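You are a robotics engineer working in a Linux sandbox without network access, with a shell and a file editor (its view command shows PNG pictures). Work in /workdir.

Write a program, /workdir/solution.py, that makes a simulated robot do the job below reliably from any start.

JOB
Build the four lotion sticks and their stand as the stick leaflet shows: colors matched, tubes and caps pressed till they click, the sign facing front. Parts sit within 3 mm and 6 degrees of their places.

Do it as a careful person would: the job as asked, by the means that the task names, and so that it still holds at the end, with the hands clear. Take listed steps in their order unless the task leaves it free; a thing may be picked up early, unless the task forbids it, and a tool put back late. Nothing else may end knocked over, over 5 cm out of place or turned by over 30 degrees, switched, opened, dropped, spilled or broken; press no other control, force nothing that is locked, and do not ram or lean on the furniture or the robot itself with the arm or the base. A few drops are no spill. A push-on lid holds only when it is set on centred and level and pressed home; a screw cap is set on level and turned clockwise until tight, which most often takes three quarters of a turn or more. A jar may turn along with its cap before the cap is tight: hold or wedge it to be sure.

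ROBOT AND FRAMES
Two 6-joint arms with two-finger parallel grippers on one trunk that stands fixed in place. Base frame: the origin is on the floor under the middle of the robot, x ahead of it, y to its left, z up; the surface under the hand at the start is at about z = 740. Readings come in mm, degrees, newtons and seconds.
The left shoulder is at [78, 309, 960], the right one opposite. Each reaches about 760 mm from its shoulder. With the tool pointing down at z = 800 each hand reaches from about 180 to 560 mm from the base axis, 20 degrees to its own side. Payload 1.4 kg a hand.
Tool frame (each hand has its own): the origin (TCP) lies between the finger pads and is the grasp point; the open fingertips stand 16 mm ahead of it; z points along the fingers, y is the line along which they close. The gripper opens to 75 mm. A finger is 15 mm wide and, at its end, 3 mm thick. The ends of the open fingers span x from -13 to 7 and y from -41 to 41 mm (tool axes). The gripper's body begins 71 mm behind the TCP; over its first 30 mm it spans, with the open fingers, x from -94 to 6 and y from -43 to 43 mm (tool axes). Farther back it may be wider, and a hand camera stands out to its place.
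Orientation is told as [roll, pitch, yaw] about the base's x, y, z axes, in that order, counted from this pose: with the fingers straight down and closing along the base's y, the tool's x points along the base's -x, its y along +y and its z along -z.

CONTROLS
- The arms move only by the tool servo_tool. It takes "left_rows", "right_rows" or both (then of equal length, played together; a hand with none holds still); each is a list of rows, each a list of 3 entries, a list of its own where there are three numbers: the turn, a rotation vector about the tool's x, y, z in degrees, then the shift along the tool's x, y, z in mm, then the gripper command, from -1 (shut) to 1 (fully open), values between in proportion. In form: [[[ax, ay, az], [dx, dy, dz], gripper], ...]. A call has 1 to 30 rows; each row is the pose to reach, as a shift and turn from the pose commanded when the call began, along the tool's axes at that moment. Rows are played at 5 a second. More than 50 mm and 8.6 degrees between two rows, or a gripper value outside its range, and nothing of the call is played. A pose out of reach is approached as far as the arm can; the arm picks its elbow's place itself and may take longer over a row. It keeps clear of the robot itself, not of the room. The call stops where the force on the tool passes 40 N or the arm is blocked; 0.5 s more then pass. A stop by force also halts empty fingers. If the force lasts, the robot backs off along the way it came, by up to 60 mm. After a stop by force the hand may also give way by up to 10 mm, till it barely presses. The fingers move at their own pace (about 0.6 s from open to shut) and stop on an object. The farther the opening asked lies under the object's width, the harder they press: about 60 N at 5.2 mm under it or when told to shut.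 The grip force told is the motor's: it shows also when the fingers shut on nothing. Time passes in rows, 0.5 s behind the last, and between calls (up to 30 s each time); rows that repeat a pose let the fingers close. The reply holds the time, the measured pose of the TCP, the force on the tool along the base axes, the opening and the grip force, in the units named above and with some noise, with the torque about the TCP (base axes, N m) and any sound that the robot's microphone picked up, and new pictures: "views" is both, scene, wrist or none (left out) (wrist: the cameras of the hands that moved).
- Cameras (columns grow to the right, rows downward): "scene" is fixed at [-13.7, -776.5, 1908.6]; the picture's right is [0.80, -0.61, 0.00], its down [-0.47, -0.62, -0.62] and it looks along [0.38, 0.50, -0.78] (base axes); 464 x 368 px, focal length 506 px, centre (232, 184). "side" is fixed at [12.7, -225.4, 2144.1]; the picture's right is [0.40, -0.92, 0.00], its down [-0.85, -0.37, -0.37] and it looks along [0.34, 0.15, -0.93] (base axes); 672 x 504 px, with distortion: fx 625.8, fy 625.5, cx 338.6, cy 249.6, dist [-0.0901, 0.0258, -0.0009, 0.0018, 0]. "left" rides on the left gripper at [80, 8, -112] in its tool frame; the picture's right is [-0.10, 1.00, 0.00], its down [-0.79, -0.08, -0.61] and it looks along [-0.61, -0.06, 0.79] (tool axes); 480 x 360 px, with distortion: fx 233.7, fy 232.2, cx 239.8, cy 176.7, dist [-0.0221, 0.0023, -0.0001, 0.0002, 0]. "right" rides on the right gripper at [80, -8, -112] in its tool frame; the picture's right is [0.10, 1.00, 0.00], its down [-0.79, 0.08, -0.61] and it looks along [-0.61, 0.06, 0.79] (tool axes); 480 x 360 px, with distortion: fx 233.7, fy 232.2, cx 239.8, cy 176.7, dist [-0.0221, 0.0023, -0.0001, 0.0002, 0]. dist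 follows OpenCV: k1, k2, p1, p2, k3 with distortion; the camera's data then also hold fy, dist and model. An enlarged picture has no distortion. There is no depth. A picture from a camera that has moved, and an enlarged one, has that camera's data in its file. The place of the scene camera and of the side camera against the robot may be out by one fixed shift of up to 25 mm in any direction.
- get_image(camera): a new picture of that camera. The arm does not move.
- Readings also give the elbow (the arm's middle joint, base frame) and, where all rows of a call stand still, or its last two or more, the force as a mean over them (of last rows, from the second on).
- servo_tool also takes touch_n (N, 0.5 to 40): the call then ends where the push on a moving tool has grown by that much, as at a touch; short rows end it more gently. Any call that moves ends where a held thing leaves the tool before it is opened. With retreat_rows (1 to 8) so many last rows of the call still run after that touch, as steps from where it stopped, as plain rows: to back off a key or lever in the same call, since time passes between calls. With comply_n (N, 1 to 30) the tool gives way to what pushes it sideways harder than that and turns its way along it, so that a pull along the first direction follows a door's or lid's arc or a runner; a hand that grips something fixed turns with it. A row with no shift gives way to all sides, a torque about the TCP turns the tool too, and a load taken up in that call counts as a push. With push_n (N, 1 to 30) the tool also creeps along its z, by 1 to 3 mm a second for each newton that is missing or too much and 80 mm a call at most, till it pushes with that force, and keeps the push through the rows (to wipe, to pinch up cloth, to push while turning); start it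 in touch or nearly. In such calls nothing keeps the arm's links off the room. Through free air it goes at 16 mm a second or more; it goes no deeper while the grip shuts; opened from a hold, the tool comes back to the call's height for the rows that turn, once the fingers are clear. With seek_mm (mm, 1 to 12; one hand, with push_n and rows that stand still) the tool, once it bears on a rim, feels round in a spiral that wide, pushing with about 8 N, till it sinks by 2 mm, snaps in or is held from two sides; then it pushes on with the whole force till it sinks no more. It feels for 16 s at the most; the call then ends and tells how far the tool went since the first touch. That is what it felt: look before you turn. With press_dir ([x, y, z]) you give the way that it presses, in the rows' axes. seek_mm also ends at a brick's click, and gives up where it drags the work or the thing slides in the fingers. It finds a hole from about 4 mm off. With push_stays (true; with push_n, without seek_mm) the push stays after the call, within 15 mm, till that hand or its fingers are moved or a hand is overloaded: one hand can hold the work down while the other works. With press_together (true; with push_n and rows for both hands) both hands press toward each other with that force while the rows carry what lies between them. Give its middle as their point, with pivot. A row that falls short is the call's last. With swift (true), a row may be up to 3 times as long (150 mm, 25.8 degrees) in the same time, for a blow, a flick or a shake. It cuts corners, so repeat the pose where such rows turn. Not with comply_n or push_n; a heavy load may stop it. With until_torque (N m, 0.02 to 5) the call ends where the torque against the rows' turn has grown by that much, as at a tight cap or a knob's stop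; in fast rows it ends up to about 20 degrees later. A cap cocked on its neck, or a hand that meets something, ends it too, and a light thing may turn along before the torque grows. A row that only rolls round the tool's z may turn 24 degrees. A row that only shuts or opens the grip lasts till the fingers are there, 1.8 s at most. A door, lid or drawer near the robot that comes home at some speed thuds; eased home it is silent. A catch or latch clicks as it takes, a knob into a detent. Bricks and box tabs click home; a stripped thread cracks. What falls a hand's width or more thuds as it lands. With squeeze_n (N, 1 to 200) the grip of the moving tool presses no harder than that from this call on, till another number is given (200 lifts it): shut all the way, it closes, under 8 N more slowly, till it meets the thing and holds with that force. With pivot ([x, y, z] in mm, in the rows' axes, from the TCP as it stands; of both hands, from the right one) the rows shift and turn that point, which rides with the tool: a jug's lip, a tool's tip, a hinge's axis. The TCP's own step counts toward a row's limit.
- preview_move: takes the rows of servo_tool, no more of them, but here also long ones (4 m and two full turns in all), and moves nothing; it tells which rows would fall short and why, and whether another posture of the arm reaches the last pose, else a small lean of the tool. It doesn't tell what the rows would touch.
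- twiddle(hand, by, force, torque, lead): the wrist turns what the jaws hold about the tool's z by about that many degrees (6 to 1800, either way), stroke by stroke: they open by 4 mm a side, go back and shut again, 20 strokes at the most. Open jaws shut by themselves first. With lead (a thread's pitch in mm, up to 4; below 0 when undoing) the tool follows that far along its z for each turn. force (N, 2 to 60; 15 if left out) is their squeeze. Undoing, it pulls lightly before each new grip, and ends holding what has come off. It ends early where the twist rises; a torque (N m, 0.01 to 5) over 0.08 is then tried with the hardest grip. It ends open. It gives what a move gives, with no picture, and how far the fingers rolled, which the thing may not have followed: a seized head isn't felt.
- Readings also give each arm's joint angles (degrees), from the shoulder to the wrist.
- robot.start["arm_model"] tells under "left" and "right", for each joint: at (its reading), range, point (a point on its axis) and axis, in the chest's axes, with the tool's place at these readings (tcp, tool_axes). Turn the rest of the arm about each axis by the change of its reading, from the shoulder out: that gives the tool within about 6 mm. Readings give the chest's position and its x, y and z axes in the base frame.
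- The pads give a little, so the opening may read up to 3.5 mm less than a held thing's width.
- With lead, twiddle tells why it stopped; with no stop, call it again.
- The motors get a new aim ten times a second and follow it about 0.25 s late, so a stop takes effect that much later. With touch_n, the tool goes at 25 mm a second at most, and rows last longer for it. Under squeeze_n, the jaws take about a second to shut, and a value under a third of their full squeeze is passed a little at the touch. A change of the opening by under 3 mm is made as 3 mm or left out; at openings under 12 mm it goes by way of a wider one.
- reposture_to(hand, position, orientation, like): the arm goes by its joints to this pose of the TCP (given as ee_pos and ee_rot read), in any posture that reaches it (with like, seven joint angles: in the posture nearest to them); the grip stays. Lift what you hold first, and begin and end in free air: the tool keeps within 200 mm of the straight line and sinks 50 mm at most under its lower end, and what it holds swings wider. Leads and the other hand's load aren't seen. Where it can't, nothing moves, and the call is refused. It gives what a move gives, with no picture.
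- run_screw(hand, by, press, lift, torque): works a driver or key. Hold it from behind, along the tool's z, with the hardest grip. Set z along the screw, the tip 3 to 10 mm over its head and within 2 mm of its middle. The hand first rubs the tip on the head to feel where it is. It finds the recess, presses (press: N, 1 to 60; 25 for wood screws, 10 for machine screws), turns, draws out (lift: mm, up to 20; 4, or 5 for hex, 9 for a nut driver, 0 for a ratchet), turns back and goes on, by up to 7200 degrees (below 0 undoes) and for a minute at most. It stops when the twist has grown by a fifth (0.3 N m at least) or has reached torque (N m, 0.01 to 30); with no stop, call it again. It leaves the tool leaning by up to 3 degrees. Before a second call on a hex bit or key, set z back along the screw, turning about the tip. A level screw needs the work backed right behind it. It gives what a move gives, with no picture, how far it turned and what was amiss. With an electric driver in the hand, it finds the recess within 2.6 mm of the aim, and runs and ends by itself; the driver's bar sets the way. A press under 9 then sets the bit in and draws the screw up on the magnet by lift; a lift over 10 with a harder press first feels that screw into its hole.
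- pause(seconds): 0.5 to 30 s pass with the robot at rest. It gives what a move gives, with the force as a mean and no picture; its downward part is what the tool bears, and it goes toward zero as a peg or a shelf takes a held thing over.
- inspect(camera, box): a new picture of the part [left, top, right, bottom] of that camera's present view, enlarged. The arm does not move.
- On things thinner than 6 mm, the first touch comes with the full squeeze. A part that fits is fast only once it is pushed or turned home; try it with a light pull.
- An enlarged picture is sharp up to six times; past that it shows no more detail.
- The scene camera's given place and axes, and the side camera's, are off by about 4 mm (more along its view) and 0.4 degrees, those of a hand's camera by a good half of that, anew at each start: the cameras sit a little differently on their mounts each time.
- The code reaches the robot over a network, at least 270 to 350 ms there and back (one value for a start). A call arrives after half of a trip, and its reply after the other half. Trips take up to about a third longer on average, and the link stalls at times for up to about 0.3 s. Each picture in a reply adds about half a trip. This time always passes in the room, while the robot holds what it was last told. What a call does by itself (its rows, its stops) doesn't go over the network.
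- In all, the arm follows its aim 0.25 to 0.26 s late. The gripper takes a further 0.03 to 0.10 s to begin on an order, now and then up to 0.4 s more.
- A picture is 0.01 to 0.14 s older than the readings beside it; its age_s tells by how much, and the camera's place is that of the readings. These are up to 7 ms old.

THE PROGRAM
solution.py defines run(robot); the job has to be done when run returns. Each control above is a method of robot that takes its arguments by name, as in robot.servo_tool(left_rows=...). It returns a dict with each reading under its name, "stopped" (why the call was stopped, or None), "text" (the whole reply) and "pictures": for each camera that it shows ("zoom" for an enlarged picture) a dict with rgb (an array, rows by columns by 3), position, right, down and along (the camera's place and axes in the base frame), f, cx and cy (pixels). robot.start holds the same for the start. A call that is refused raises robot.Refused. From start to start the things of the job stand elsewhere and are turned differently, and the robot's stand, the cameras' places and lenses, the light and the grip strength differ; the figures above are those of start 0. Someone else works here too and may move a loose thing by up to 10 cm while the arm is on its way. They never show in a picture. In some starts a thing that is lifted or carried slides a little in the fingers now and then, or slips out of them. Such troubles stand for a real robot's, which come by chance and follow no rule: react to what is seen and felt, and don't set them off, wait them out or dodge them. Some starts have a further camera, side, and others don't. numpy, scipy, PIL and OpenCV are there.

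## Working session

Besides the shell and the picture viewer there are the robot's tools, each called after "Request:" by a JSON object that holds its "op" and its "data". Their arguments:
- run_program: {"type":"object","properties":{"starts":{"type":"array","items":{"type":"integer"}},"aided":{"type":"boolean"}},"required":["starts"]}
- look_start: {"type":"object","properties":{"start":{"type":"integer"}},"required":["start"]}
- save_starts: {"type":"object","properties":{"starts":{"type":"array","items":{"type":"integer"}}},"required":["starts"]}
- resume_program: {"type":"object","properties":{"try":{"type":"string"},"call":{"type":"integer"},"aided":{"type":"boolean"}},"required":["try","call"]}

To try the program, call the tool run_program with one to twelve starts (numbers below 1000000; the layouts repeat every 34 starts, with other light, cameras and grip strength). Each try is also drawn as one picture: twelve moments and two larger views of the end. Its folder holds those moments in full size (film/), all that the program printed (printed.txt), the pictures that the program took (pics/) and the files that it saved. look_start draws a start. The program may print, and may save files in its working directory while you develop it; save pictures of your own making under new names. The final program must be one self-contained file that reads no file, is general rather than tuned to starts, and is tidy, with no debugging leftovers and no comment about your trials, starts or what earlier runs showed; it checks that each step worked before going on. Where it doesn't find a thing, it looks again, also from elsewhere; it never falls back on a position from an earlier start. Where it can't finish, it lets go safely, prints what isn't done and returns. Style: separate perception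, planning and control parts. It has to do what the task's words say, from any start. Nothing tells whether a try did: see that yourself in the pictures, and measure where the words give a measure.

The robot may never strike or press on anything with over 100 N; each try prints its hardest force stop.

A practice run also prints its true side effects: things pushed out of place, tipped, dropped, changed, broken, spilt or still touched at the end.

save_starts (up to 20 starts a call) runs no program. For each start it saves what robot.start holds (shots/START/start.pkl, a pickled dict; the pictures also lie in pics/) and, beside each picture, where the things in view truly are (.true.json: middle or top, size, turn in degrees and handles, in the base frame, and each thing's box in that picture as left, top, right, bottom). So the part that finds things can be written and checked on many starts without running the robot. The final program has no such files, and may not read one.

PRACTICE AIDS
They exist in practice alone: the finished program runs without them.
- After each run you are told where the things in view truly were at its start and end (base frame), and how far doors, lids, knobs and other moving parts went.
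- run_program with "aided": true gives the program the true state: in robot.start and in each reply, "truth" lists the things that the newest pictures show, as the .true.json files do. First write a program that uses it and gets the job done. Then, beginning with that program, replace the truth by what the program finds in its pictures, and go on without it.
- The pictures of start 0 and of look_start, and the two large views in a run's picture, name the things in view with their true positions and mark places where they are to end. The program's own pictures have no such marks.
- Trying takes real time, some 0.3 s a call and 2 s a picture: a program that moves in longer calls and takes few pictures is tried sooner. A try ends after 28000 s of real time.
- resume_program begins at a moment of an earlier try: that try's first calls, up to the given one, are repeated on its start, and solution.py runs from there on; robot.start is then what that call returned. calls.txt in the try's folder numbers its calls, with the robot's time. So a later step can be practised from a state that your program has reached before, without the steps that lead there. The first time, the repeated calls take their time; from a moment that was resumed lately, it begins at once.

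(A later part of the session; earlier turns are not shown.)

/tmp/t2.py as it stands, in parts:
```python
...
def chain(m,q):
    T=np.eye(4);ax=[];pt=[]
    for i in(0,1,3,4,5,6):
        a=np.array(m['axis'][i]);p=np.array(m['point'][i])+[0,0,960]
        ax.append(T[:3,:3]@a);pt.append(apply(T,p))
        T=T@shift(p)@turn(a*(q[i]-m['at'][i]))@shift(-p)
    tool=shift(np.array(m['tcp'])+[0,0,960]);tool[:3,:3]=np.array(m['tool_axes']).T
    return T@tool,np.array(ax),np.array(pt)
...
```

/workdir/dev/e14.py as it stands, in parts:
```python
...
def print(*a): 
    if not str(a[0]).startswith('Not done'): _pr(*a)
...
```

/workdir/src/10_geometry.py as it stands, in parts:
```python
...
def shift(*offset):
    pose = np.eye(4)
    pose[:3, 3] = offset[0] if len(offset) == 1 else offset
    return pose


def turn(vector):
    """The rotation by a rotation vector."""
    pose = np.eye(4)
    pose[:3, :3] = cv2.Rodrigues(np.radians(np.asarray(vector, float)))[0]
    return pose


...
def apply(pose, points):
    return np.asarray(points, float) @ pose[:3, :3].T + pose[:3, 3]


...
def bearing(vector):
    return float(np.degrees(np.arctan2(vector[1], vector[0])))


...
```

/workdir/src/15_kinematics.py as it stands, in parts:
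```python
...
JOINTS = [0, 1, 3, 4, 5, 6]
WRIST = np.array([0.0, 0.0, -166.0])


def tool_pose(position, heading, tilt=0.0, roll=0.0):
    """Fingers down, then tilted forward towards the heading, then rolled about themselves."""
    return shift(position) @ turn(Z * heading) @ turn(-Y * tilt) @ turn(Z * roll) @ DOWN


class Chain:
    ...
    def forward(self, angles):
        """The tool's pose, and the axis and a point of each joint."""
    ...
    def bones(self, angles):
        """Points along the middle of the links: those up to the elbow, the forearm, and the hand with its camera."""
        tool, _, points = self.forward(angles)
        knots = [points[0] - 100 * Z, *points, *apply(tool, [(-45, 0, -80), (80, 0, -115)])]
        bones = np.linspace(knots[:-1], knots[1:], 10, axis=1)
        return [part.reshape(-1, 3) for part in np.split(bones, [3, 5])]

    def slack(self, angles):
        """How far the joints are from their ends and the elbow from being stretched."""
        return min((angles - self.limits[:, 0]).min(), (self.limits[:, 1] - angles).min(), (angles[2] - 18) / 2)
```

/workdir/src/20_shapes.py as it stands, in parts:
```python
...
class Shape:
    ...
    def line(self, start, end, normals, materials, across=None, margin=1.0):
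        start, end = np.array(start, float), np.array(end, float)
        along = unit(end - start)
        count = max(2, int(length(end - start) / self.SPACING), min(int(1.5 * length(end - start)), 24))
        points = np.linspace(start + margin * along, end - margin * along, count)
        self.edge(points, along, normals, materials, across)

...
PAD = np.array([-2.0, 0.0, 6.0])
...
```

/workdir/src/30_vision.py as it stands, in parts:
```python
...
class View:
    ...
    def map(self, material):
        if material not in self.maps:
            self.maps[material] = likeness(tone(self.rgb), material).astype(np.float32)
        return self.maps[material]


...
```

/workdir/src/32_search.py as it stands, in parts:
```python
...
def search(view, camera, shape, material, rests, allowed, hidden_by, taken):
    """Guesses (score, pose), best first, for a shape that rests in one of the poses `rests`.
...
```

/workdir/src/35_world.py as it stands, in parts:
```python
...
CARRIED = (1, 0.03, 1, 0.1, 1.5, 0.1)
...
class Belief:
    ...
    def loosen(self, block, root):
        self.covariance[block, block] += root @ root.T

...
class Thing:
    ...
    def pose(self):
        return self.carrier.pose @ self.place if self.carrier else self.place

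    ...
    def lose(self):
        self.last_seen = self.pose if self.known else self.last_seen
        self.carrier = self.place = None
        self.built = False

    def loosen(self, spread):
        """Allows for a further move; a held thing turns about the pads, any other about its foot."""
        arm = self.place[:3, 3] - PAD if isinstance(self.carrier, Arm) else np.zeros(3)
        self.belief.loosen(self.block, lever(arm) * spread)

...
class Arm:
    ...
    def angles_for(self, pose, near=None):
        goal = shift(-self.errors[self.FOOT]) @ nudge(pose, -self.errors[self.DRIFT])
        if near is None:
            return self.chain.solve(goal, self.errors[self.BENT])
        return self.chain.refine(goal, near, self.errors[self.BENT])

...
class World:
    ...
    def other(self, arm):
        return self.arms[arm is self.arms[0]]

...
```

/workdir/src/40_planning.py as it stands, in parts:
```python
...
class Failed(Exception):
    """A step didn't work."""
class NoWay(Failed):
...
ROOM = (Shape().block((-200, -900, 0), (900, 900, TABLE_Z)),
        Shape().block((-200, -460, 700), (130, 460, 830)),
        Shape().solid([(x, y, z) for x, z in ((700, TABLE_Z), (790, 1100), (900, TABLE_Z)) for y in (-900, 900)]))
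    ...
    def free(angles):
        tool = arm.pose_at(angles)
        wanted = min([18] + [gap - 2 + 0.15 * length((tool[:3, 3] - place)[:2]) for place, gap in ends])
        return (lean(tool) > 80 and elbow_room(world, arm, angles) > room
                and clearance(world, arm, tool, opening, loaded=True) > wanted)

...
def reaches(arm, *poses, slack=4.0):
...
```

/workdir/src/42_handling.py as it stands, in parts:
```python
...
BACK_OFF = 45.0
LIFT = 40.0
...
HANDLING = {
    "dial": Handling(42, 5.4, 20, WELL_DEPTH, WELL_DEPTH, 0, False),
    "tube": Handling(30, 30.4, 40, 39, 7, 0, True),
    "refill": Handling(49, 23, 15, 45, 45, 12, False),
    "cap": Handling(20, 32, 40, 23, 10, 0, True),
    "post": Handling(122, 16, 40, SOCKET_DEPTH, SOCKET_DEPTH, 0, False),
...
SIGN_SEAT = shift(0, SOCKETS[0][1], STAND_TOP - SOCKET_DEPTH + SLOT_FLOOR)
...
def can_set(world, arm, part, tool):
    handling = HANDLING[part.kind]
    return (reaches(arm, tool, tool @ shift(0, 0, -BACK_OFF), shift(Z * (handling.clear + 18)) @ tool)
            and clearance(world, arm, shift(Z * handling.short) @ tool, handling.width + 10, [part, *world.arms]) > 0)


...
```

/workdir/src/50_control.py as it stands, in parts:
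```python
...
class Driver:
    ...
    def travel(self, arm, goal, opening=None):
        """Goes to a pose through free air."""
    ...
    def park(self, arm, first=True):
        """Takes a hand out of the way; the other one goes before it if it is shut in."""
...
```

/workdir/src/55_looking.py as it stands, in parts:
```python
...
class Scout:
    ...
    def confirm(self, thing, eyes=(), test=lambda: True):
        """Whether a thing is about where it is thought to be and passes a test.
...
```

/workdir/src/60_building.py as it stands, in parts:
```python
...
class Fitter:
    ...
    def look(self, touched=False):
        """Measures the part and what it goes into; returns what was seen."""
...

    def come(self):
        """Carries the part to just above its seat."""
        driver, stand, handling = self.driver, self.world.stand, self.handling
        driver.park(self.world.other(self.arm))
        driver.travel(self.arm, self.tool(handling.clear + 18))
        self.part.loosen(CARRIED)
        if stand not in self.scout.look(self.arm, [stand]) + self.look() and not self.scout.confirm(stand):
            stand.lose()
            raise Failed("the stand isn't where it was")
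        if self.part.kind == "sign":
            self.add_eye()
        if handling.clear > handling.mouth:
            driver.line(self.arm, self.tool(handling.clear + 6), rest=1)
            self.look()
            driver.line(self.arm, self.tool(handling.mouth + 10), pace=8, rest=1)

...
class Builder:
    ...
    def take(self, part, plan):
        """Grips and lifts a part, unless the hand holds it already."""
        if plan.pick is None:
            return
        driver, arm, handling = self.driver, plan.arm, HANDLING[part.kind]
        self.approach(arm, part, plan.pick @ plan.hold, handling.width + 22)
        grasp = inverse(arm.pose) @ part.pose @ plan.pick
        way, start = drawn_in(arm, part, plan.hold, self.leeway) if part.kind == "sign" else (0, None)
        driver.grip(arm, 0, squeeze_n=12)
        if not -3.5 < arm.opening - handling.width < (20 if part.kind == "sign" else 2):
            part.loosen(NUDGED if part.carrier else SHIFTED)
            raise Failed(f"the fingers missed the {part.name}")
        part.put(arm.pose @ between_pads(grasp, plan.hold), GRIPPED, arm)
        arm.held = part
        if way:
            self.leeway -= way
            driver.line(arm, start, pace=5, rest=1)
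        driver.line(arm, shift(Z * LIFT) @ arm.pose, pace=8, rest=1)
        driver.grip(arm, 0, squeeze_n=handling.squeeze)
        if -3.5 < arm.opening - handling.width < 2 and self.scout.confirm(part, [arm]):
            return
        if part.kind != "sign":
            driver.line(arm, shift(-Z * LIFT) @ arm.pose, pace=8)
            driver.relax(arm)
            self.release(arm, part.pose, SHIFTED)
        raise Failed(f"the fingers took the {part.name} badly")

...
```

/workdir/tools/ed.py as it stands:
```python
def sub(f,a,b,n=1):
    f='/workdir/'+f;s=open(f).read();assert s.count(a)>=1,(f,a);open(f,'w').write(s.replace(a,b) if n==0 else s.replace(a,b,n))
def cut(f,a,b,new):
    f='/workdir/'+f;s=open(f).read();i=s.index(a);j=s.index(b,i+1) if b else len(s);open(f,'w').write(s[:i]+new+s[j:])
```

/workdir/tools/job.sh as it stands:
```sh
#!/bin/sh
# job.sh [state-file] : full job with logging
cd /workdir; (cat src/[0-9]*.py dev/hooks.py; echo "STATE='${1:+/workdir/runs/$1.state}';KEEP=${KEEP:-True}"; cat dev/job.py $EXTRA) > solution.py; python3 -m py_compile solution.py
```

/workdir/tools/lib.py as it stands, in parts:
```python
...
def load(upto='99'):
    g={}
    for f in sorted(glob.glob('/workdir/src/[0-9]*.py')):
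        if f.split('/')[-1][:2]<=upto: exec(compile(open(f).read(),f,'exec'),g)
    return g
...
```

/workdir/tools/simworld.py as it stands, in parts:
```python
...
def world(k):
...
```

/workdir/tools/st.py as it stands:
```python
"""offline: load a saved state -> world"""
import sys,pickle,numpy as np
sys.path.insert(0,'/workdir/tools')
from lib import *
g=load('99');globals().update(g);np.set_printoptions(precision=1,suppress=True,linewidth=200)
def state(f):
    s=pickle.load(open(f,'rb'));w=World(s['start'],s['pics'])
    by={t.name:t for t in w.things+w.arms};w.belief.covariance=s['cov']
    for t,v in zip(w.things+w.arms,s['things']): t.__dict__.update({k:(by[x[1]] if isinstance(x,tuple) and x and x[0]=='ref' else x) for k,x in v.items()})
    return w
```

```bash
cd /workdir && cat > /tmp/map.py <<'E'
import sys,re
sys.path.insert(0,'/workdir/tools')
from st import *
out,start=pickle.load(open('runs/037_start0/map.pkl','rb'))
print(out[3][-1][:600])
pts=[];free=[]
for n,tilt,h,x,y,rows,t in out:
    m=re.search(r"row (\d+): the arm would meet the robot's body",t)
    k=int(m[1])-1 if m else None
    for j,(P,q) in enumerate(rows):
        if k is None or j<k: free.append(apply(P,(80,8 if n=='left' else -8,-112)))
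    if m and k>0: 
        P=rows[k][0];c=apply(P,(80,8 if n=='left' else -8,-112));pts.append(c)
        print(n,tilt,h,x,y,'z',P[2,3],'cam',c)
    elif m: print(n,tilt,h,x,y,'FIRST')
E
python3 /tmp/map.py | head -150
```

```text
left hand would fall short: row 25, 26, 27, 28, 29 (row 25: the arm would meet the robot's body; short by 3.0 mm and 0.0 degrees; no clear posture reaches the last pose from here; it does with the tool turned by [0.0, 15.0, 0.0] degrees about the base axes)
left 20 0 230 -110 z 780.0 cam [ 116.5 -102.   857.9]
left 20 0 270 -110 z 780.0 cam [ 156.5 -102.   857.9]
left 20 0 230 -50 z 786.0 cam [116.5 -42.  863.9]
left 20 0 270 -50 z 786.0 cam [156.5 -42.  863.9]
left 20 0 230 0 z 780.0 cam [116.5   8.  857.9]
left 20 0 270 0 z 780.0 cam [156.5   8.  857.9]
left 20 0 230 60 z 786.0 cam [116.5  68.  863.9]
left 20 0 270 60 z 780.0 cam [156.5  68.  857.9]
left 20 0 230 130 z 786.0 cam [116.5 138.  863.9]
left 20 0 270 130 z 786.0 cam [156.5 138.  863.9]
left 20 0 230 220 z 798.0 cam [116.5 228.  875.9]
left 20 0 270 220 z 786.0 cam [156.5 228.  863.9]
left 20 0 230 330 z 924.0 cam [ 116.5  338.  1001.9]
left 20 0 270 330 z 786.0 cam [156.5 338.  863.9]
left 38 0 230 -110 z 822.0 cam [  98. -102.  861.]
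left 38 0 270 -110 z 822.0 cam [ 138. -102.  861.]
left 38 0 310 -110 z 822.0 cam [ 178. -102.  861.]
left 38 0 230 -50 z 822.0 cam [ 98. -42. 861.]
left 38 0 270 -50 z 822.0 cam [138. -42. 861.]
left 38 0 310 -50 z 822.0 cam [178. -42. 861.]
left 38 0 230 0 z 822.0 cam [ 98.   8. 861.]
left 38 0 270 0 z 822.0 cam [138.   8. 861.]
left 38 0 310 0 z 816.0 cam [178.   8. 855.]
left 38 0 230 60 z 822.0 cam [ 98.  68. 861.]
left 38 0 270 60 z 822.0 cam [138.  68. 861.]
left 38 0 310 60 z 822.0 cam [178.  68. 861.]
left 38 0 230 130 z 822.0 cam [ 98. 138. 861.]
left 38 0 270 130 z 822.0 cam [138. 138. 861.]
left 38 0 310 130 z 822.0 cam [178. 138. 861.]
left 38 0 230 220 FIRST
left 38 0 270 220 z 822.0 cam [138. 228. 861.]
left 38 0 310 220 z 822.0 cam [178. 228. 861.]
left 38 0 230 330 FIRST
left 38 0 270 330 FIRST
left 38 0 310 330 z 822.0 cam [178. 338. 861.]
left 38 -40 230 -200 z 822.0 cam [ 134. -109.  861.]
left 38 -40 270 -200 z 822.0 cam [ 174. -109.  861.]
left 38 -40 230 -110 z 822.0 cam [134. -19. 861.]
left 38 -40 270 -110 z 822.0 cam [174. -19. 861.]
left 38 -40 230 -50 z 822.0 cam [134.  41. 861.]
left 38 -40 270 -50 z 822.0 cam [174.  41. 861.]
left 38 -40 230 0 z 822.0 cam [134.  91. 861.]
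left 38 -40 270 0 z 822.0 cam [174.  91. 861.]
left 38 -40 230 60 z 822.0 cam [134. 151. 861.]
left 38 -40 270 60 z 822.0 cam [174. 151. 861.]
left 38 -40 230 130 z 822.0 cam [134. 221. 861.]
left 38 -40 270 130 z 822.0 cam [174. 221. 861.]
left 38 -40 230 220 FIRST
left 38 -40 270 220 z 822.0 cam [174. 311. 861.]
left 38 -40 230 330 z 828.0 cam [134. 421. 867.]
left 38 -40 270 330 z 822.0 cam [174. 421. 861.]
left 38 35 230 -50 z 822.0 cam [ 117.3 -119.2  861. ]
left 38 35 270 -50 z 822.0 cam [ 157.3 -119.2  861. ]
left 38 35 230 0 z 822.0 cam [117.3 -69.2 861. ]
left 38 35 270 0 z 822.0 cam [157.3 -69.2 861. ]
left 38 35 230 60 z 822.0 cam [117.3  -9.2 861. ]
left 38 35 270 60 z 822.0 cam [157.3  -9.2 861. ]
left 38 35 230 130 z 822.0 cam [117.3  60.8 861. ]
left 38 35 270 130 z 822.0 cam [157.3  60.8 861. ]
left 38 35 230 220 z 822.0 cam [117.3 150.8 861. ]
left 38 35 270 220 z 822.0 cam [157.3 150.8 861. ]
left 38 35 230 330 FIRST
left 38 35 270 330 z 822.0 cam [157.3 260.8 861. ]
left 50 -50 230 -200 z 852.0 cam [147.9 -89.7 862.7]
left 50 -50 230 -110 z 852.0 cam [147.9   0.3 862.7]
left 50 -50 230 -50 z 852.0 cam [147.9  60.3 862.7]
left 50 -50 230 0 z 852.0 cam [147.9 110.3 862.7]
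left 50 -50 230 60 z 852.0 cam [147.9 170.3 862.7]
left 50 -50 230 130 FIRST
left 50 -50 230 220 z 852.0 cam [147.9 330.3 862.7]
left 50 -50 230 330 z 846.0 cam [147.9 440.3 856.7]
left 50 0 230 -200 z 876.0 cam [  92.8 -192.   886.7]
left 50 0 270 -200 z 852.0 cam [ 132.8 -192.   862.7]
left 50 0 310 -200 z 852.0 cam [ 172.8 -192.   862.7]
left 50 0 230 -110 z 852.0 cam [  92.8 -102.   862.7]
left 50 0 270 -110 z 852.0 cam [ 132.8 -102.   862.7]
left 50 0 310 -110 z 852.0 cam [ 172.8 -102.   862.7]
left 50 0 230 -50 z 852.0 cam [ 92.8 -42.  862.7]
left 50 0 270 -50 z 852.0 cam [132.8 -42.  862.7]
left 50 0 310 -50 z 852.0 cam [172.8 -42.  862.7]
left 50 0 230 0 z 852.0 cam [ 92.8   8.  862.7]
left 50 0 270 0 z 852.0 cam [132.8   8.  862.7]
left 50 0 310 0 z 852.0 cam [172.8   8.  862.7]
left 50 0 230 60 z 852.0 cam [ 92.8  68.  862.7]
left 50 0 270 60 z 852.0 cam [132.8  68.  862.7]
left 50 0 310 60 z 852.0 cam [172.8  68.  862.7]
left 50 0 230 130 z 852.0 cam [ 92.8 138.  862.7]
left 50 0 270 130 z 852.0 cam [132.8 138.  862.7]
left 50 0 310 130 z 852.0 cam [172.8 138.  862.7]
left 50 0 230 220 FIRST
left 50 0 270 220 z 852.0 cam [132.8 228.  862.7]
left 50 0 310 220 z 852.0 cam [172.8 228.  862.7]
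left 50 0 230 330 FIRST
left 50 0 270 330 FIRST
left 50 0 310 330 z 852.0 cam [172.8 338.  862.7]
right 20 0 230 -110 z 780.0 cam [116.5 102.  857.9]
right 20 0 270 -110 z 780.0 cam [156.5 102.  857.9]
right 20 0 230 -50 z 780.0 cam [116.5  42.  857.9]
right 20 0 270 -50 z 786.0 cam [156.5  42.  863.9]
right 20 0 230 0 z 780.0 cam [116.5  -8.  857.9]
right 20 0 270 0 z 780.0 cam [156.5  -8.  857.9]
right 20 0 230 60 z 786.0 cam [116.5 -68.  863.9]
right 20 0 270 60 z 780.0 cam [156.5 -68.  857.9]
right 20 0 230 130 z 786.0 cam [ 116.5 -138.   863.9]
right 20 0 270 130 z 786.0 cam [ 156.5 -138.   863.9]
right 20 0 230 220 z 804.0 cam [ 116.5 -228.   881.9]
right 20 0 270 220 z 786.0 cam [ 156.5 -228.   863.9]
right 20 0 230 330 z 924.0 cam [ 116.5 -338.  1001.9]
right 20 0 270 330 z 786.0 cam [ 156.5 -338.   863.9]
right 38 0 230 -110 z 822.0 cam [ 98. 102. 861.]
right 38 0 270 -110 z 822.0 cam [138. 102. 861.]
right 38 0 310 -110 z 822.0 cam [178. 102. 861.]
right 38 0 230 -50 z 822.0 cam [ 98.  42. 861.]
right 38 0 270 -50 z 822.0 cam [138.  42. 861.]
right 38 0 310 -50 z 822.0 cam [178.  42. 861.]
right 38 0 230 0 z 822.0 cam [ 98.  -8. 861.]
right 38 0 270 0 z 822.0 cam [138.  -8. 861.]
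right 38 0 310 0 z 822.0 cam [178.  -8. 861.]
right 38 0 230 60 z 822.0 cam [ 98. -68. 861.]
right 38 0 270 60 z 822.0 cam [138. -68. 861.]
right 38 0 310 60 z 822.0 cam [178. -68. 861.]
right 38 0 230 130 z 822.0 cam [  98. -138.  861.]
right 38 0 270 130 z 822.0 cam [ 138. -138.  861.]
right 38 0 310 130 z 822.0 cam [ 178. -138.  861.]
right 38 0 230 220 FIRST
right 38 0 270 220 z 822.0 cam [ 138. -228.  861.]
right 38 0 310 220 z 822.0 cam [ 178. -228.  861.]
right 38 0 230 330 FIRST
right 38 0 270 330 FIRST
right 38 0 310 330 z 822.0 cam [ 178. -338.  861.]
right 38 -40 230 -200 z 822.0 cam [134. 109. 861.]
right 38 -40 270 -200 z 822.0 cam [174. 109. 861.]
right 38 -40 230 -110 z 822.0 cam [134.  19. 861.]
right 38 -40 270 -110 z 822.0 cam [174.  19. 861.]
right 38 -40 230 -50 z 822.0 cam [134. -41. 861.]
right 38 -40 270 -50 z 822.0 cam [174. -41. 861.]
right 38 -40 230 0 z 822.0 cam [134. -91. 861.]
right 38 -40 270 0 z 822.0 cam [174. -91. 861.]
right 38 -40 230 60 z 822.0 cam [ 134. -151.  861.]
right 38 -40 270 60 z 822.0 cam [ 174. -151.  861.]
right 38 -40 230 130 z 822.0 cam [ 134. -221.  861.]
right 38 -40 270 130 z 822.0 cam [ 174. -221.  861.]
right 38 -40 230 220 FIRST
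right 38 -40 270 220 z 822.0 cam [ 174. -311.  861.]
right 38 -40 230 330 z 828.0 cam [ 134. -421.  867.]
right 38 -40 270 330 z 822.0 cam [ 174. -421.  861.]
right 38 35 230 -50 z 822.0 cam [117.3 119.2 861. ]
right 38 35 270 -50 z 822.0 cam [157.3 119.2 861. ]
right 38 35 230 0 z 822.0 cam [117.3  69.2 861. ]Exception ignored on flushing sys.stdout:
BrokenPipeError: [Errno 32] Broken pipe
```

```bash
cd /workdir && cp -r src bak/src_036 && cat > /tmp/sg.py <<'E'
import sys
sys.path.insert(0,'/workdir/tools')
from st import *
for r in ('036_start48','036_start47','036_start36','036_start37','034_start0','034_start7'):
    w=state(f'runs/{r}/second_post.state');a=w.arms[1];sign=w.parts['sign'][0]
    o=[]
    for tilt in (0,4,8,11,14,18,22,26,30):
        hold=turn(Z*180)@tool_pose(Z*52,0,tilt)@shift(-PAD)
        tool=w.stand.pose@SIGN_SEAT@hold
        s=[]
        for P in (tool,shift(Z*93)@tool):
            q=a.angles_for(P);s.append(None if q is None else round(a.chain.slack(q)))
        o.append(f'{tilt}:{s}')
    print(r,round(bearing(-tool[:3,0])),*o)
print(a.chain.limits,a.angles_for(shift(Z*93)@w.stand.pose@SIGN_SEAT@turn(Z*180)@tool_pose(Z*52,0,14)))
E
python3 /tmp/sg.py; grep -h -A0 "^\[.*held" runs/03[46]*/dev.txt | wc -l; for f in runs/03[46]*/dev.txt; do awk '/===== sign/{s=1} s&&/held/{print FILENAME,$0}' $f; done
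```

```text
036_start48 90 0:[16, None] 4:[20, None] 8:[25, 3] 11:[28, 6] 14:[31, 10] 18:[35, 14] 22:[39, 18] 26:[42, 22] 30:[44, 26]
036_start47 91 0:[16, None] 4:[21, None] 8:[25, 3] 11:[28, 6] 14:[31, 10] 18:[36, 14] 22:[38, 19] 26:[40, 23] 30:[42, 27]
036_start36 91 0:[20, None] 4:[25, 3] 8:[29, 7] 11:[32, 11] 14:[36, 14] 18:[38, 19] 22:[40, 23] 26:[42, 27] 30:[44, 32]
036_start37 90 0:[20, None] 4:[24, 2] 8:[29, 7] 11:[32, 10] 14:[35, 14] 18:[37, 18] 22:[39, 23] 26:[41, 27] 30:[43, 31]
034_start0 90 0:[14, None] 4:[18, None] 8:[23, 1] 11:[26, 4] 14:[29, 8] 18:[33, 12] 22:[37, 16] 26:[41, 20] 30:[43, 25]
034_start7 90 0:[16, None] 4:[20, None] 8:[25, 2] 11:[28, 6] 14:[31, 9] 18:[35, 14] 22:[39, 18] 26:[41, 23] 30:[42, 27]
[[-148.  173.]
 [ -88.  118.]
 [   2.  175.]
 [ -88.   88.]
 [   2.  178.]
 [-118.  118.]] [ 46.   26.9  66.   77.4  80.2 -44.6]
489
runs/034_start0/dev.txt [824 1135s] held [ 9.7  0.2 57.5] [-0.2  1.5 -0.1] 3.2
runs/034_start1/dev.txt [826 1194s] held [12.   0.1 56.8] [-0.1 -0.7 -0.3] 3.1
runs/034_start5/dev.txt [768 1167s] held [10.   0.  55.8] [ 0.   0.2 -0. ] 3.2
runs/034_start7/dev.txt [775 1108s] held [11.  -0.  54.5] [ 0.1 -1.6 -0.1] 3.4
runs/034_start8/dev.txt [775 1135s] held [ 8.5  0.1 56. ] [-0.1  2.5  0.1] 3.0
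runs/036_start36/dev.txt [783 1098s] held [ 9.7 -0.1 56. ] [ 0.1 -0.1  0.2] 3.1
runs/036_start37/dev.txt [814 1150s] held [10.4 -0.1 53.4] [ 0.1 -1.5  0. ] 3.0
runs/036_start38/dev.txt [808 1118s] held [10.6 -0.2 56.2] [ 0.2  0.2 -0.2] 3.4
runs/036_start47/dev.txt [1125 1679s] held [ 9.2 -0.1 57.3] [0.2 2.  0.1] 3.4
runs/036_start48/dev.txt [801 1175s] held [ 6.1 -0.2 60.1] [0. 0. 0.] 3.8
runs/036_start48/dev.txt [822 1207s] held [10.6 -0.1 56.1] [ 0.2 -0.  -0.2] 3.2
runs/036_start51/dev.txt [752 1098s] held [10.5 -0.1 55.8] [ 0.2  0.5 -0.1] 3.1
```

```bash
cd /workdir && grep -l -E "isn't in the fingers|held thing left|thud" runs/*/dev.txt runs/*/printed.txt 2>/dev/null; grep -h -o "TROUBLE [a-z' ]*" runs/0[2-3]*/dev.txt | sed -E 's/(purple|green|orange|blue|first|second|left|right) //' | sort | uniq -c | sort -rn
python3 - <<'E'
import sys
sys.path.insert(0,'tools')
from ed import *
sub('src/15_kinematics.py','''WRIST = np.array([0.0, 0.0, -166.0])
''','''WRIST = np.array([0.0, 0.0, -166.0])
CAMERA = np.array([80.0, 0.0, -112.0])
# The robot doesn't let a hand's camera get both behind this x and below this z: its base is there.
BASE_CORNER = np.array([193.0, 864.0])
''')
sub('src/15_kinematics.py','''*apply(tool, [(-45, 0, -80), (80, 0, -115)])]''','''*apply(tool, [(-45, 0, -80), CAMERA])]''')
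sub('src/15_kinematics.py','''        """How far the joints are from their ends and the elbow from being stretched."""
        return min((angles - self.limits[:, 0]).min(), (self.limits[:, 1] - angles).min(), (angles[2] - 18) / 2)''',
'''        """How far the joints are from their ends, the elbow from being stretched, and the camera from the base."""
        return min((angles - self.limits[:, 0]).min(), (self.limits[:, 1] - angles).min(), (angles[2] - 18) / 2,
                   (apply(self.forward(angles)[0], CAMERA)[::2] - BASE_CORNER).max())''')
sub('src/40_planning.py','(130, 460, 830)','(160, 460, 830)')
sub('src/42_handling.py','''    handling = HANDLING[part.kind]
    return (reaches(arm, tool, tool @ shift(0, 0, -BACK_OFF), shift(Z * (handling.clear + 18)) @ tool)
''','''    handling = HANDLING[part.kind]
    poses = tool, tool @ shift(0, 0, -BACK_OFF), shift(Z * (handling.clear + 18)) @ tool
    return (reaches(arm, *poses, slack=2 if arm.held is part else 4)
''')
sub('src/60_building.py','''        """Carries the part to just above its seat."""
        driver, stand, handling = self.driver, self.world.stand, self.handling
        driver.park(self.world.other(self.arm))
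        driver.travel(self.arm, self.tool(handling.clear + 18))
        self.part.loosen(CARRIED)
        if stand not in self.scout.look(self.arm, [stand]) + self.look() and not self.scout.confirm(stand):
            stand.lose()
            raise Failed("the stand isn't where it was")
''','''        """Brings the part to just above its seat."""
        driver, stand, handling = self.driver, self.world.stand, self.handling
        if stand not in self.carry():
            if not self.scout.confirm(stand):
                stand.lose()
                raise Failed("the stand isn't where it was")
            self.carry()
''')
sub('src/60_building.py','''    def come(self):''','''    def carry(self):
        """Carries the part over the stand; returns what is seen from there."""
        self.driver.park(self.world.other(self.arm))
        self.driver.travel(self.arm, self.tool(self.handling.clear + 18))
        self.part.loosen(CARRIED)
        return self.scout.look(self.arm, [self.world.stand]) + self.look()

    def come(self):''')
sub('src/60_building.py','''            driver.line(arm, start, pace=5, rest=1)
''','''            for _ in range(3):
                driver.line(arm, start, pace=5, rest=1)
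                if reaches(arm, shift(Z * LIFT) @ arm.pose, slack=-5):
                    break
''')
E
cat src/30_vision.py src/32_search.py
```

```text
runs/009_start18/dev.txt
runs/009_start6/dev.txt
runs/023_start1/dev.txt
runs/023_start3/dev.txt
runs/023_start7/dev.txt
runs/024_start10/dev.txt
runs/024_start12/dev.txt
runs/026_start0/dev.txt
runs/026_start10/dev.txt
runs/026_start8/dev.txt
runs/031_start10/dev.txt
runs/031_start14/dev.txt
runs/031_start3/dev.txt
runs/032_start3/dev.txt
runs/023_start1/printed.txt
runs/026_start0/printed.txt
runs/026_start8/printed.txt
runs/027_start0/printed.txt
runs/027_start42/printed.txt
     20 TROUBLE the sign is nowhere to be seen 
     12 TROUBLE the fingers missed the dial 
     11 TROUBLE the fingers took the refill badly 
     10 TROUBLE the refill doesn't go home 
     10 TROUBLE no hand can move the post 
      6 TROUBLE the tube isn't where it was 
      6 TROUBLE the sign isn't where it was 
      6 TROUBLE the cap doesn't go home 
      6 TROUBLE no hand can bring the sign to its place 
      4 TROUBLE the tube doesn't go in 
      4 TROUBLE the stand isn't where it was 
      4 TROUBLE the hand can't reach 
      3 TROUBLE the stand didn't follow the hand 
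      3 TROUBLE the sign doesn't go in 
      3 TROUBLE the dial isn't where it was 
      2 TROUBLE the sign isn't in the fingers 
      2 TROUBLE the post doesn't go home 
      1 TROUBLE the refill isn't in the fingers 
      1 TROUBLE the hand was stopped on its way 
      1 TROUBLE the fingers took the sign badly 
      1 TROUBLE the cap isn't where it was 
      1 TROUBLE row 

# ======================================================================================
# Perception 2: fitting shapes to pictures
# ======================================================================================


def tone(rgb):
    """Colours as (red against green, blue against green, brightness), all logarithmic."""
    level = np.log(np.maximum(np.asarray(rgb, np.float32), 0) + 10)
    red, green, blue = level[..., 0], level[..., 1], level[..., 2]
    return np.stack([red - green, blue - green, (red + green + blue) / 3], -1)


TONES = tone([material[:2] for material in MATERIALS.values()])
GLOSS = np.array([material[2] for material in MATERIALS.values()], np.float32)
NEUTRAL = np.float32([-0.06, -0.02])
GLARE = tone((255, 255, 255))[2]
WARM, BOUNCE = np.float32([0.4, -0.92]), 0.25


def likeness(tones, material, bounce=0.0):
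    """How well colours suit a material, 0 to 1; the brightness counts for little.

    `bounce` is how far light thrown back by wood may tint the shaded sides.
    """
    known = np.minimum(material, HOLE - 1)
    lit, shaded, light = TONES[known, 0], TONES[known, 1], tones[..., 2]
    blend = np.clip((light - lit[..., 2]) / (shaded - lit)[..., 2], 0, 1)[..., None]
    glare = np.clip((light - GLARE) / 0.2 + 1, 0, 1)
    expected = ((lit + blend * (shaded - lit))[..., :2] - NEUTRAL) * (1 - glare[..., None])
    vivid = np.linalg.norm(expected, axis=-1)
    hue = (expected + 1e-4) / np.linalg.norm(expected + 1e-4, axis=-1, keepdims=True)
    off = tones[..., :2] - NEUTRAL - expected
    off = off - np.clip(off @ WARM, 0, bounce * np.minimum(1, 2 * blend[..., 0]))[..., None] * WARM
    noise = 0.035 + 0.1 * glare + 0.05 * np.clip(4.0 - light, 0, 1)
    paler = (off * hue).sum(-1) / (noise + GLOSS[known] * vivid)
    other = (off[..., 0] * hue[..., 1] - off[..., 1] * hue[..., 0]) / (noise + 0.12 * vivid)
    odd = np.maximum(0, np.maximum(shaded[..., 2] - 0.5 - light, light - lit[..., 2] - 0.4)) / 0.25
    return np.where(np.asarray(material) >= HOLE, 1, np.exp(-0.5 * (paler ** 2 + other ** 2 + odd ** 2)))


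class View:
    """A picture with its lens and the camera's pose as the robot tells it."""

    def __init__(self, picture, gain=(1.0, 1.0, 1.0)):
        balanced = np.minimum(picture["rgb"] * np.float32(gain) / min(gain), 255, dtype=np.float32)
        self.rgb = cv2.GaussianBlur(balanced, (0, 0), 0.6)
        self.size = np.array(self.rgb.shape[1::-1])
        self.focal = np.array([picture["f"], picture.get("fy", picture["f"])], float)
        self.centre = np.array([picture["cx"], picture["cy"]], float) - 0.5
        self.dist = np.array(picture.get("dist", np.zeros(5)), float)
        self.pose = shift(picture["position"])
        axes = np.stack([picture["right"], picture["down"], picture["along"]], 1)
        self.pose[:3, :3] = Rotation.from_matrix(axes).as_matrix()
        self.maps = {}

    def pixels(self, points):
        """Where points given in the camera's axes show."""
        depth = np.maximum(points[..., 2], 1.0)
        x, y = np.clip(points[..., 0] / depth, -1.6, 1.6), np.clip(points[..., 1] / depth, -1.6, 1.6)
        k1, k2, p1, p2, k3 = self.dist
        r2 = x * x + y * y
        radial = 1 + r2 * (k1 + r2 * (k2 + r2 * k3))
        bent = np.stack([x * radial + 2 * p1 * x * y + p2 * (r2 + 2 * x * x),
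                         y * radial + 2 * p2 * x * y + p1 * (r2 + 2 * y * y)], -1)
        return bent * self.focal + self.centre

    def rays(self, pixels):
        flat = ((np.asarray(pixels, float) - self.centre) / self.focal).reshape(-1, 1, 2)
        straight = cv2.undistortPoints(flat, np.eye(3), self.dist)[:, 0]
        return np.hstack([straight, np.ones((len(straight), 1))])

    def shows(self, pixels, margin=3):
        return ((pixels >= margin) & (pixels <= self.size - 1 - margin)).all(-1)

    def sample(self, pixels):
        return cv2.remap(self.rgb, pixels.astype(np.float32), None, cv2.INTER_LINEAR,
                         borderMode=cv2.BORDER_REPLICATE)

    def map(self, material):
        if material not in self.maps:
            self.maps[material] = likeness(tone(self.rgb), material).astype(np.float32)
        return self.maps[material]


def visible_contour(view, shape, pose, up, others):
    """A shape's edges in a view, and what share of all they are; poses and `up` are in the camera's axes."""
    contour = shape.contour(inverse(pose)[:3, 3], pose[:3, :3].T @ up)
    points = apply(pose, contour.points)
    keep = view.shows(view.pixels(points)) & (points[:, 2] > 20)
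    for other, where in others:
        back = inverse(where)
        keep[keep] = ~other.hides(apply(back, points[keep]), back[:3, 3], 1.0)
    return pick(contour, keep), keep.sum() / max(1, len(keep))


def trace(view, contour, pose):
    """The pixels of a contour, its normals in the picture, and each point's share of its length."""
    pixels, ahead, beside = (view.pixels(apply(pose, contour.points + 0.1 * step))
                             for step in (0, contour.along, contour.across))
    normals = unit((ahead - pixels)[:, ::-1] * (1, -1))
    normals *= np.sign(((beside - pixels) * normals).sum(1))[:, None]
    return pixels, normals, np.minimum(1.0, np.linalg.norm(ahead - pixels, axis=1) * 5)


def edge_candidates(view, contour, pixels, normals, reach, count=4):
    """For each contour point, the offsets of the edges near it and how well they suit it."""
    side = 8
    steps = np.arange(-2 * int(reach) - side, 2 * int(reach) + side + 1) * 0.5
    lines = pixels[:, None] + steps[None, :, None] * normals[:, None]
    beside = (normals[:, ::-1] * (1, -1))[:, None]
    profile = (view.sample(lines - beside) + view.sample(lines) + view.sample(lines + beside)) / 3

    def moved(values, by):
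        return values[:, side + by:values.shape[1] - side + by]

    before, peak, after = (np.linalg.norm(moved(profile, k + 2) - moved(profile, k - 2), axis=2) for k in (-1, 0, 1))
    contrast = peak / (moved(profile, 0).mean(2) + 30)
    weight = (peak >= before) & (peak > after) & view.shows(moved(lines, 0), 2)
    weight = weight * contrast ** 2 / (contrast ** 2 + 0.08 ** 2)
    tones, second = tone(profile), contour.outer[:, None]
    inner, outer = likeness(tones, contour.inner[:, None], BOUNCE), likeness(tones, second, BOUNCE)
    darker = moved(tones[..., 2], -4) - moved(tones[..., 2], 4)
    weight *= np.maximum(moved(inner, -4), moved(inner, -8)) * np.maximum(moved(outer, 4), moved(outer, 8))
    weight *= np.where(second == ANYTHING, 1 - 0.7 * moved(inner, 6) * np.exp(-(darker / 0.4) ** 2), 1)
    fade = contour.fade[:, None] + (second == HOLE) - (contour.inner[:, None] == HOLE) * 1.0
    weight *= np.where(fade == 0, 1, np.clip(darker * fade / 0.1, 0, 1))
    offsets = steps[side:-side] + 0.25 * (before - after) / np.minimum(before - 2 * peak + after, -1e-6)
    best = np.argsort(-weight, axis=1)[:, :count]
    return np.take_along_axis(offsets, best, 1), np.take_along_axis(weight, best, 1)


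# `support` tells for each shape what share of its visible contour lies on fitting edges,
# and `seen` what share of its contour is visible.
Fit = namedtuple("Fit", "values covariance support seen")
Layer = namedtuple("Layer", "view shape pose up")


def fit_shapes(layers_of, spread, hidden_by=(), reach=8, start=None):
    """Finds the values for which the layers, layers_of(values), lie on the pictures' edges.

    `spread` is the values' covariance about zero before looking. The shapes of one view hide each
    other; `hidden_by` lists further (shape, pose in the camera's axes) that only hide.
    """
    spread = np.asarray(spread, float)
    prior = np.linalg.inv(np.diag(spread ** 2) if spread.ndim == 1 else spread)
    values = np.zeros(len(prior)) if start is None else np.array(start, float)
    for radius in (reach, max(4, reach / 2), 3, 2):
        layers = layers_of(values)
        moved = [layers_of(values + 0.01 * step) for step in np.eye(len(values))]
        rows, seen = [], np.zeros(len(layers))
        for k, layer in enumerate(layers):
            others = [(o.shape, o.pose) for o in layers if o is not layer and o.view is layer.view]
            contour, seen[k] = visible_contour(*layer, others + list(hidden_by))
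            if len(contour.points):
                pixels, normals, share = trace(layer.view, contour, layer.pose)
                slopes = [0 * share if np.array_equal(m[k].pose, layer.pose) else
                          ((layer.view.pixels(apply(m[k].pose, contour.points)) - pixels) * normals).sum(1) / 0.01
                          for m in moved]
                rows.append((np.stack(slopes, 1), *edge_candidates(layer.view, contour, pixels, normals, radius),
                             share, np.full(len(share), k)))
        if not rows:
            return Fit(values, np.linalg.inv(prior), seen, seen)
        slopes, offsets, suits, share, owner = map(np.concatenate, zip(*rows))
        step = np.zeros(len(values))
        for width in np.geomspace(radius / 2, max(0.6, radius / 5), 6):
            pull = suits * np.exp(-0.5 * ((offsets - (slopes @ step)[:, None]) / width) ** 2)
            target = (pull * offsets).sum(1) / (pull.sum(1) + 1e-9)
            trust = pull.sum(1) / (pull.sum(1) + 0.15)
            weight = trust * share / (2.0 + width ** 2)
            information = slopes.T @ (slopes * weight[:, None]) + prior
            step = np.linalg.solve(information, slopes.T @ (weight * target) - prior @ values)
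        values = values + step
    close = suits * np.exp(-0.5 * (offsets - (slopes @ step)[:, None]) ** 2)
    support = np.bincount(owner, share * np.minimum(1, close.max(1) / 0.3), len(layers))
    support = support / (np.bincount(owner, share, len(layers)) + 6)
    return Fit(values, np.linalg.inv(information), support, seen)



def edge_map(view, inner, outer, direction, slack):
    """Where an edge from one material to another, in one of 16 directions, lies within `slack` pixels."""
    key = (inner, outer, direction, slack)
    if key not in view.maps:
        if "slopes" not in view.maps:
            scale = 4 * (view.rgb.mean(2, keepdims=True) + 30)
            across, down = (cv2.Sobel(view.rgb, -1, *order) / scale for order in ((1, 0), (0, 1)))
            view.maps["slopes"] = [(a * b).sum(2) for a, b in ((across, across), (across, down), (down, down))]
        xx, xy, yy = view.maps["slopes"]
        c, s = np.float32([np.cos(direction * np.pi / 8), np.sin(direction * np.pi / 8)])
        squared = np.maximum(0, c * c * xx + 2 * c * s * xy + s * s * yy - 4 * (s * s * xx - 2 * c * s * xy + c * c * yy))
        edges = squared / (squared + 0.08 ** 2)
        for material, by in ((inner, 2.5), (outer, -2.5)):
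            if material < HOLE:
                edges *= np.minimum(1, 2 * np.roll(view.map(material), (round(by * s), round(by * c)), (0, 1)))
        view.maps[key] = cv2.blur(cv2.dilate(edges, np.ones((slack + 1,) * 2, np.uint8)), (slack + 1,) * 2)
    return view.maps[key]


def slide(view, shape, pose, up, hidden_by, span):
    """The shift in the picture, up to `span` pixels, that best lays a shape on edges, and its score."""
    contour, seen = visible_contour(view, shape, pose, up, hidden_by)
    if len(contour.points) < 12:
        return np.zeros(2), 0.0
    contour = pick(contour, slice(None, None, 1 + len(contour.points) // 150))
    pixels, normals, share = trace(view, contour, pose)
    slack = int(np.clip(2 * round(np.ptp(pixels, axis=0).max() / 80), 2, 8))
    count = int(np.clip(span / slack, 1, 12))
    shifts = np.array(list(itertools.product(np.linspace(-span, span, 2 * count + 1), repeat=2)))
    places = np.clip(np.round(pixels[:, None] + shifts), 0, view.size - 1).astype(int)
    directions = np.round(np.arctan2(normals[:, 1], normals[:, 0]) * 8 / np.pi).astype(int) % 16
    scores = sum(weight * edge_map(view, *kind, slack)[place[:, 1], place[:, 0]]
                 for weight, place, *kind in zip(share, places, contour.inner, contour.outer, directions))
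    return shifts[scores.argmax()], scores.max() / (share.sum() + 3) * min(1.0, 0.3 + seen)


def slot_shade(view, pose):
    """How bright a post's top is, against beside it, where a pose in the camera's axes has the slot."""
    spots = apply(pose, [[(x, y + side, POST_HEIGHT) for x in (3, 4.5, 6) for y in (-0.8, 0, 0.8)]
                         for side in (0, -5.3, 5.3)])
    if unit(-spots[0, 0]) @ pose[:3, 2] < 0.2 or not view.shows(view.pixels(spots)).all():
        return 1.0
    slot, *beside = view.sample(view.pixels(spots)).mean(1) + 1
    if likeness(tone(beside), MATERIAL["wood"]).max() < 0.1:
        return 1.0
    return slot.sum() / np.sum(beside, axis=1).min()


def search(view, camera, shape, material, rests, allowed, hidden_by, taken):
    """Guesses (score, pose), best first, for a shape that rests in one of the poses `rests`.

    Each patch of its main material is tried with each way of resting; `allowed` tells which places
    count, and `taken` lists the points of other things of that material.
    """
    back, eye, up = inverse(camera), camera[:3, 3], camera[2, :3]

    def placed(rest, pixel):
        middle, ray = apply(rest, shape.middle), camera[:3, :3] @ view.rays(pixel)[0]
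        return shift(eye + ray * (middle[2] - eye[2]) / min(ray[2], -0.05) - middle) @ rest

    ground = [1.2 * view.map(MATERIAL[name]) for name in ("tray", "mat") if MATERIAL[name] != material]
    mask = np.uint8(view.map(material) > np.maximum(0.25, np.max(ground, axis=0)))
    for points in (apply(back, points) for points in taken):
        if points[:, 2].min() > 20:
            outline = cv2.convexHull(np.int32(np.round(view.pixels(points))))
            cv2.polylines(cv2.fillConvexPoly(mask, outline, 0), [outline], True, 0, 5)
    mask = cv2.morphologyEx(mask, cv2.MORPH_OPEN, np.ones((2, 2), np.uint8))
    _, _, stats, centres = cv2.connectedComponentsWithStats(mask)
    patches = []
    for (_, _, width, height, area), centre in zip(stats[1:], centres[1:]):
        middle = apply(placed(rests[0], centre), shape.middle)
        size = shape.radius * view.focal[0] / max(apply(back, middle)[2], 30)
        if area > max(8, 0.008 * size ** 2) and allowed(middle, shape.radius):
            patches.append((area, centre, size, max(width, height)))
    guesses = []
    for _, centre, size, extent in sorted(patches, key=lambda patch: -patch[0])[:8]:
        for rest in rests:
            offset, score = slide(view, shape, back @ placed(rest, centre), up, hidden_by, max(0.6 * size, 0.4 * extent))
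            guesses.append((score, rest, centre + offset, size))
    results = []
    for _, rest, pixel, size in sorted(guesses, key=lambda guess: -guess[0])[:12]:
        offset, score = slide(view, shape, back @ placed(rest, pixel), up, hidden_by, max(3, 0.12 * size))
        pose = placed(rest, pixel + offset)
        if allowed(apply(pose, shape.middle), 0):
            results.append((score, pose))
    return sorted(results, key=lambda result: -result[0])
```

```bash
cd /workdir && grep -E "isn't in the fingers|held thing left|thud" runs/*/dev.txt runs/*/printed.txt | sed -E 's/err \[[^]]*\]//' | cut -c1-260
```

```text
runs/009_start18/dev.txt:[53 73s]   R n=6 [-48.1  27.6   1. ]  at [507.9  20.  786.2] F [0.9 0.6 0. ] w 0.0 46.2 stopped in row 5 (right hand): the held thing left the tool; the commanded pose is now the stopped in row 5 (right hand): the held thing left the t
runs/009_start6/dev.txt:[328 506s]   R n=2 [0. 0. 0.] squeeze_n=200  at [288.9  83.5 891.3] F [-0.8 -0.7  1.3] w 32.8 0.0  heard: thud
runs/023_start1/dev.txt:[529 859s] TROUBLE the blue refill isn't in the fingers ['g', 'place', 'g', 'take', 'line', 'follow', 'play', 'call', 'call']
runs/023_start3/dev.txt:[49 73s]   R n=8 [-70.7   1.6  -0.6] push_n=2  at [466.4 -22.7 784.8] F [-1.8 -1.2 -0.6] w 0.0 38.8 stopped in row 8 (right hand): the held thing left the tool; the commanded pose is now the stopped in row 8 (right hand): the held thing
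runs/023_start3/dev.txt:[64 102s]   R n=7 [-39.4   9.5  -6.1] push_n=2  at [312.4 -26.3 786.5] F [-0.6 -1.6 -1.3] w 0.0 36.9 stopped in row 1 (right hand): the held thing left the tool; the commanded pose is now the stopped in row 1 (right hand): the held thin
runs/023_start7/dev.txt:[54 78s]   R n=3 [13.2 16.8 -2.9] push_n=2  at [274.2 -20.3 783.9] F [-0.8 -0.4  1.6] w 0.0 29.3 stopped in row 3 (right hand): the held thing left the tool; the commanded pose is now the stopped in row 3 (right hand): the held thing le
runs/024_start10/dev.txt:[94 184s]   R n=3 [20.5 18.5  0.4] push_n=2  at [242.   -1.2 784.7] F [ 0.  -0.4  1.3] w 0.0 37.4 stopped in row 3 (right hand): the held thing left the tool; the commanded pose is now the stopped in row 3 (right hand): the held thing 
runs/024_start12/dev.txt:[54 92s]   R n=5 [0. 0. 0.] push_n=1 comply_n=1  at [262.3   3.6 787.9] F [ 0.6  2.4 -0.1] w 0.0 39.5 stopped in row 1 (right hand): the held thing left the tool; the commanded pose is now the stopped in row 1 (right hand): the held th
runs/026_start0/dev.txt:[851 1162s] TROUBLE the sign isn't in the fingers ['place', 'g', 'assemble', 'g', 'take', 'line', 'follow', 'play', 'call', 'call']
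runs/026_start10/dev.txt:[66 87s]   R n=5 [0. 0. 0.] push_n=1 comply_n=1  at [278.1   2.9 789.7] F [ 0.2  0.3 -0.9] w 0.0 37.1 stopped in row 5 (right hand): the held thing left the tool; the commanded pose is now the stopped in row 5 (right hand): the held th
runs/026_start8/dev.txt:[1049 1529s] TROUBLE the sign isn't in the fingers ['place', 'g', 'assemble', 'g', 'take', 'line', 'follow', 'play', 'call', 'call']
runs/031_start10/dev.txt:[65 85s]   R n=5 [0. 0. 0.] push_n=1 comply_n=1  at [270.2  -0.5 788.9] F [ 2.1 -0.6  5.4] w 7.6 7.0 stopped in row 5 (right hand): the held thing left the tool; the commanded pose is now the stopped in row 5 (right hand): the held thi
runs/031_start14/dev.txt:[70 91s]   R n=5 [ 5.6 36.8 -8.5] push_n=4.0  at [270.8 -42.1 789.2] F [-1.9 -2.4  2.6] w 10.4 0.8 stopped in row 5 (right hand): the held thing left the tool; the commanded pose is now the stopped in row 5 (right hand): the held thing
runs/031_start3/dev.txt:[62 77s]   R n=8 [-70.5  -2.7  -0.7] push_n=4.0  at [474.  -24.3 783.1] F [1.5 2.4 4.5] w 8.5 2.5 stopped in row 8 (right hand): the held thing left the tool; the commanded pose is now the stopped in row 8 (right hand): the held thing l
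runs/031_start3/dev.txt:[82 108s]   R n=7 [-48.8   6.1  -6.2] push_n=4.0  at [339.6 -20.5 785.2] F [0.5 0.  1.8] w 10.1 0.0 stopped in row 5 (right hand): the held thing left the tool; the commanded pose is now the stopped in row 5 (right hand): the held thing
runs/032_start3/dev.txt:[60 76s]   R n=27 [-222.7   13.    -1.9] push_n=3.0  at [466.8 -23.1 783.5] F [-2.3 -0.7  3.5] w 6.4 4.1 stopped in row 10 (right hand): the held thing left the tool; the commanded pose is now th stopped in row 10 (right hand): the held
runs/032_start3/dev.txt:[75 99s]   R n=27 [-201.4    6.4   -1.4] push_n=3.0  at [447.8 -18.3 783.9] F [-5.  -2.3  2.6] w 3.4 0.0 stopped in row 11 (right hand): the held thing left the tool; the commanded pose is now th stopped in row 11 (right hand): the held
runs/032_start3/dev.txt:[92 125s]   R n=26 [-184.4    3.7   -1.1] push_n=3.0  at [425.6  -8.6 783.9] F [-0.6  0.8  3.6] w 7.8 2.7 stopped in row 12 (right hand): the held thing left the tool; the commanded pose is now th stopped in row 12 (right hand): the hel
runs/032_start3/dev.txt:[106 147s]   R n=23 [-158.7   -5.2   -1. ] push_n=3.0  at [401.   -4.3 783.9] F [1.2 0.1 2.5] w 8.8 0.4 stopped in row 12 (right hand): the held thing left the tool; the commanded pose is now th stopped in row 12 (right hand): the held 
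runs/032_start3/dev.txt:[124 173s]   R n=19 [-131.7   -8.6   -1. ] push_n=3.0  at [368.3  -2.  784.2] F [-0.6 -2.1  1.8] w 8.0 0.0 stopped in row 13 (right hand): the held thing left the tool; the commanded pose is now th stopped in row 13 (right hand): the he
runs/023_start1/printed.txt:the blue refill isn't in the fingers
runs/026_start0/printed.txt:the sign isn't in the fingers
runs/026_start8/printed.txt:the sign isn't in the fingers
runs/027_start0/printed.txt:the sign isn't in the fingers
runs/027_start42/printed.txt:the sign isn't in the fingers
```

```bash
cd /workdir && KEEP=False tools/job.sh && echo ok
```

```text
ok
```

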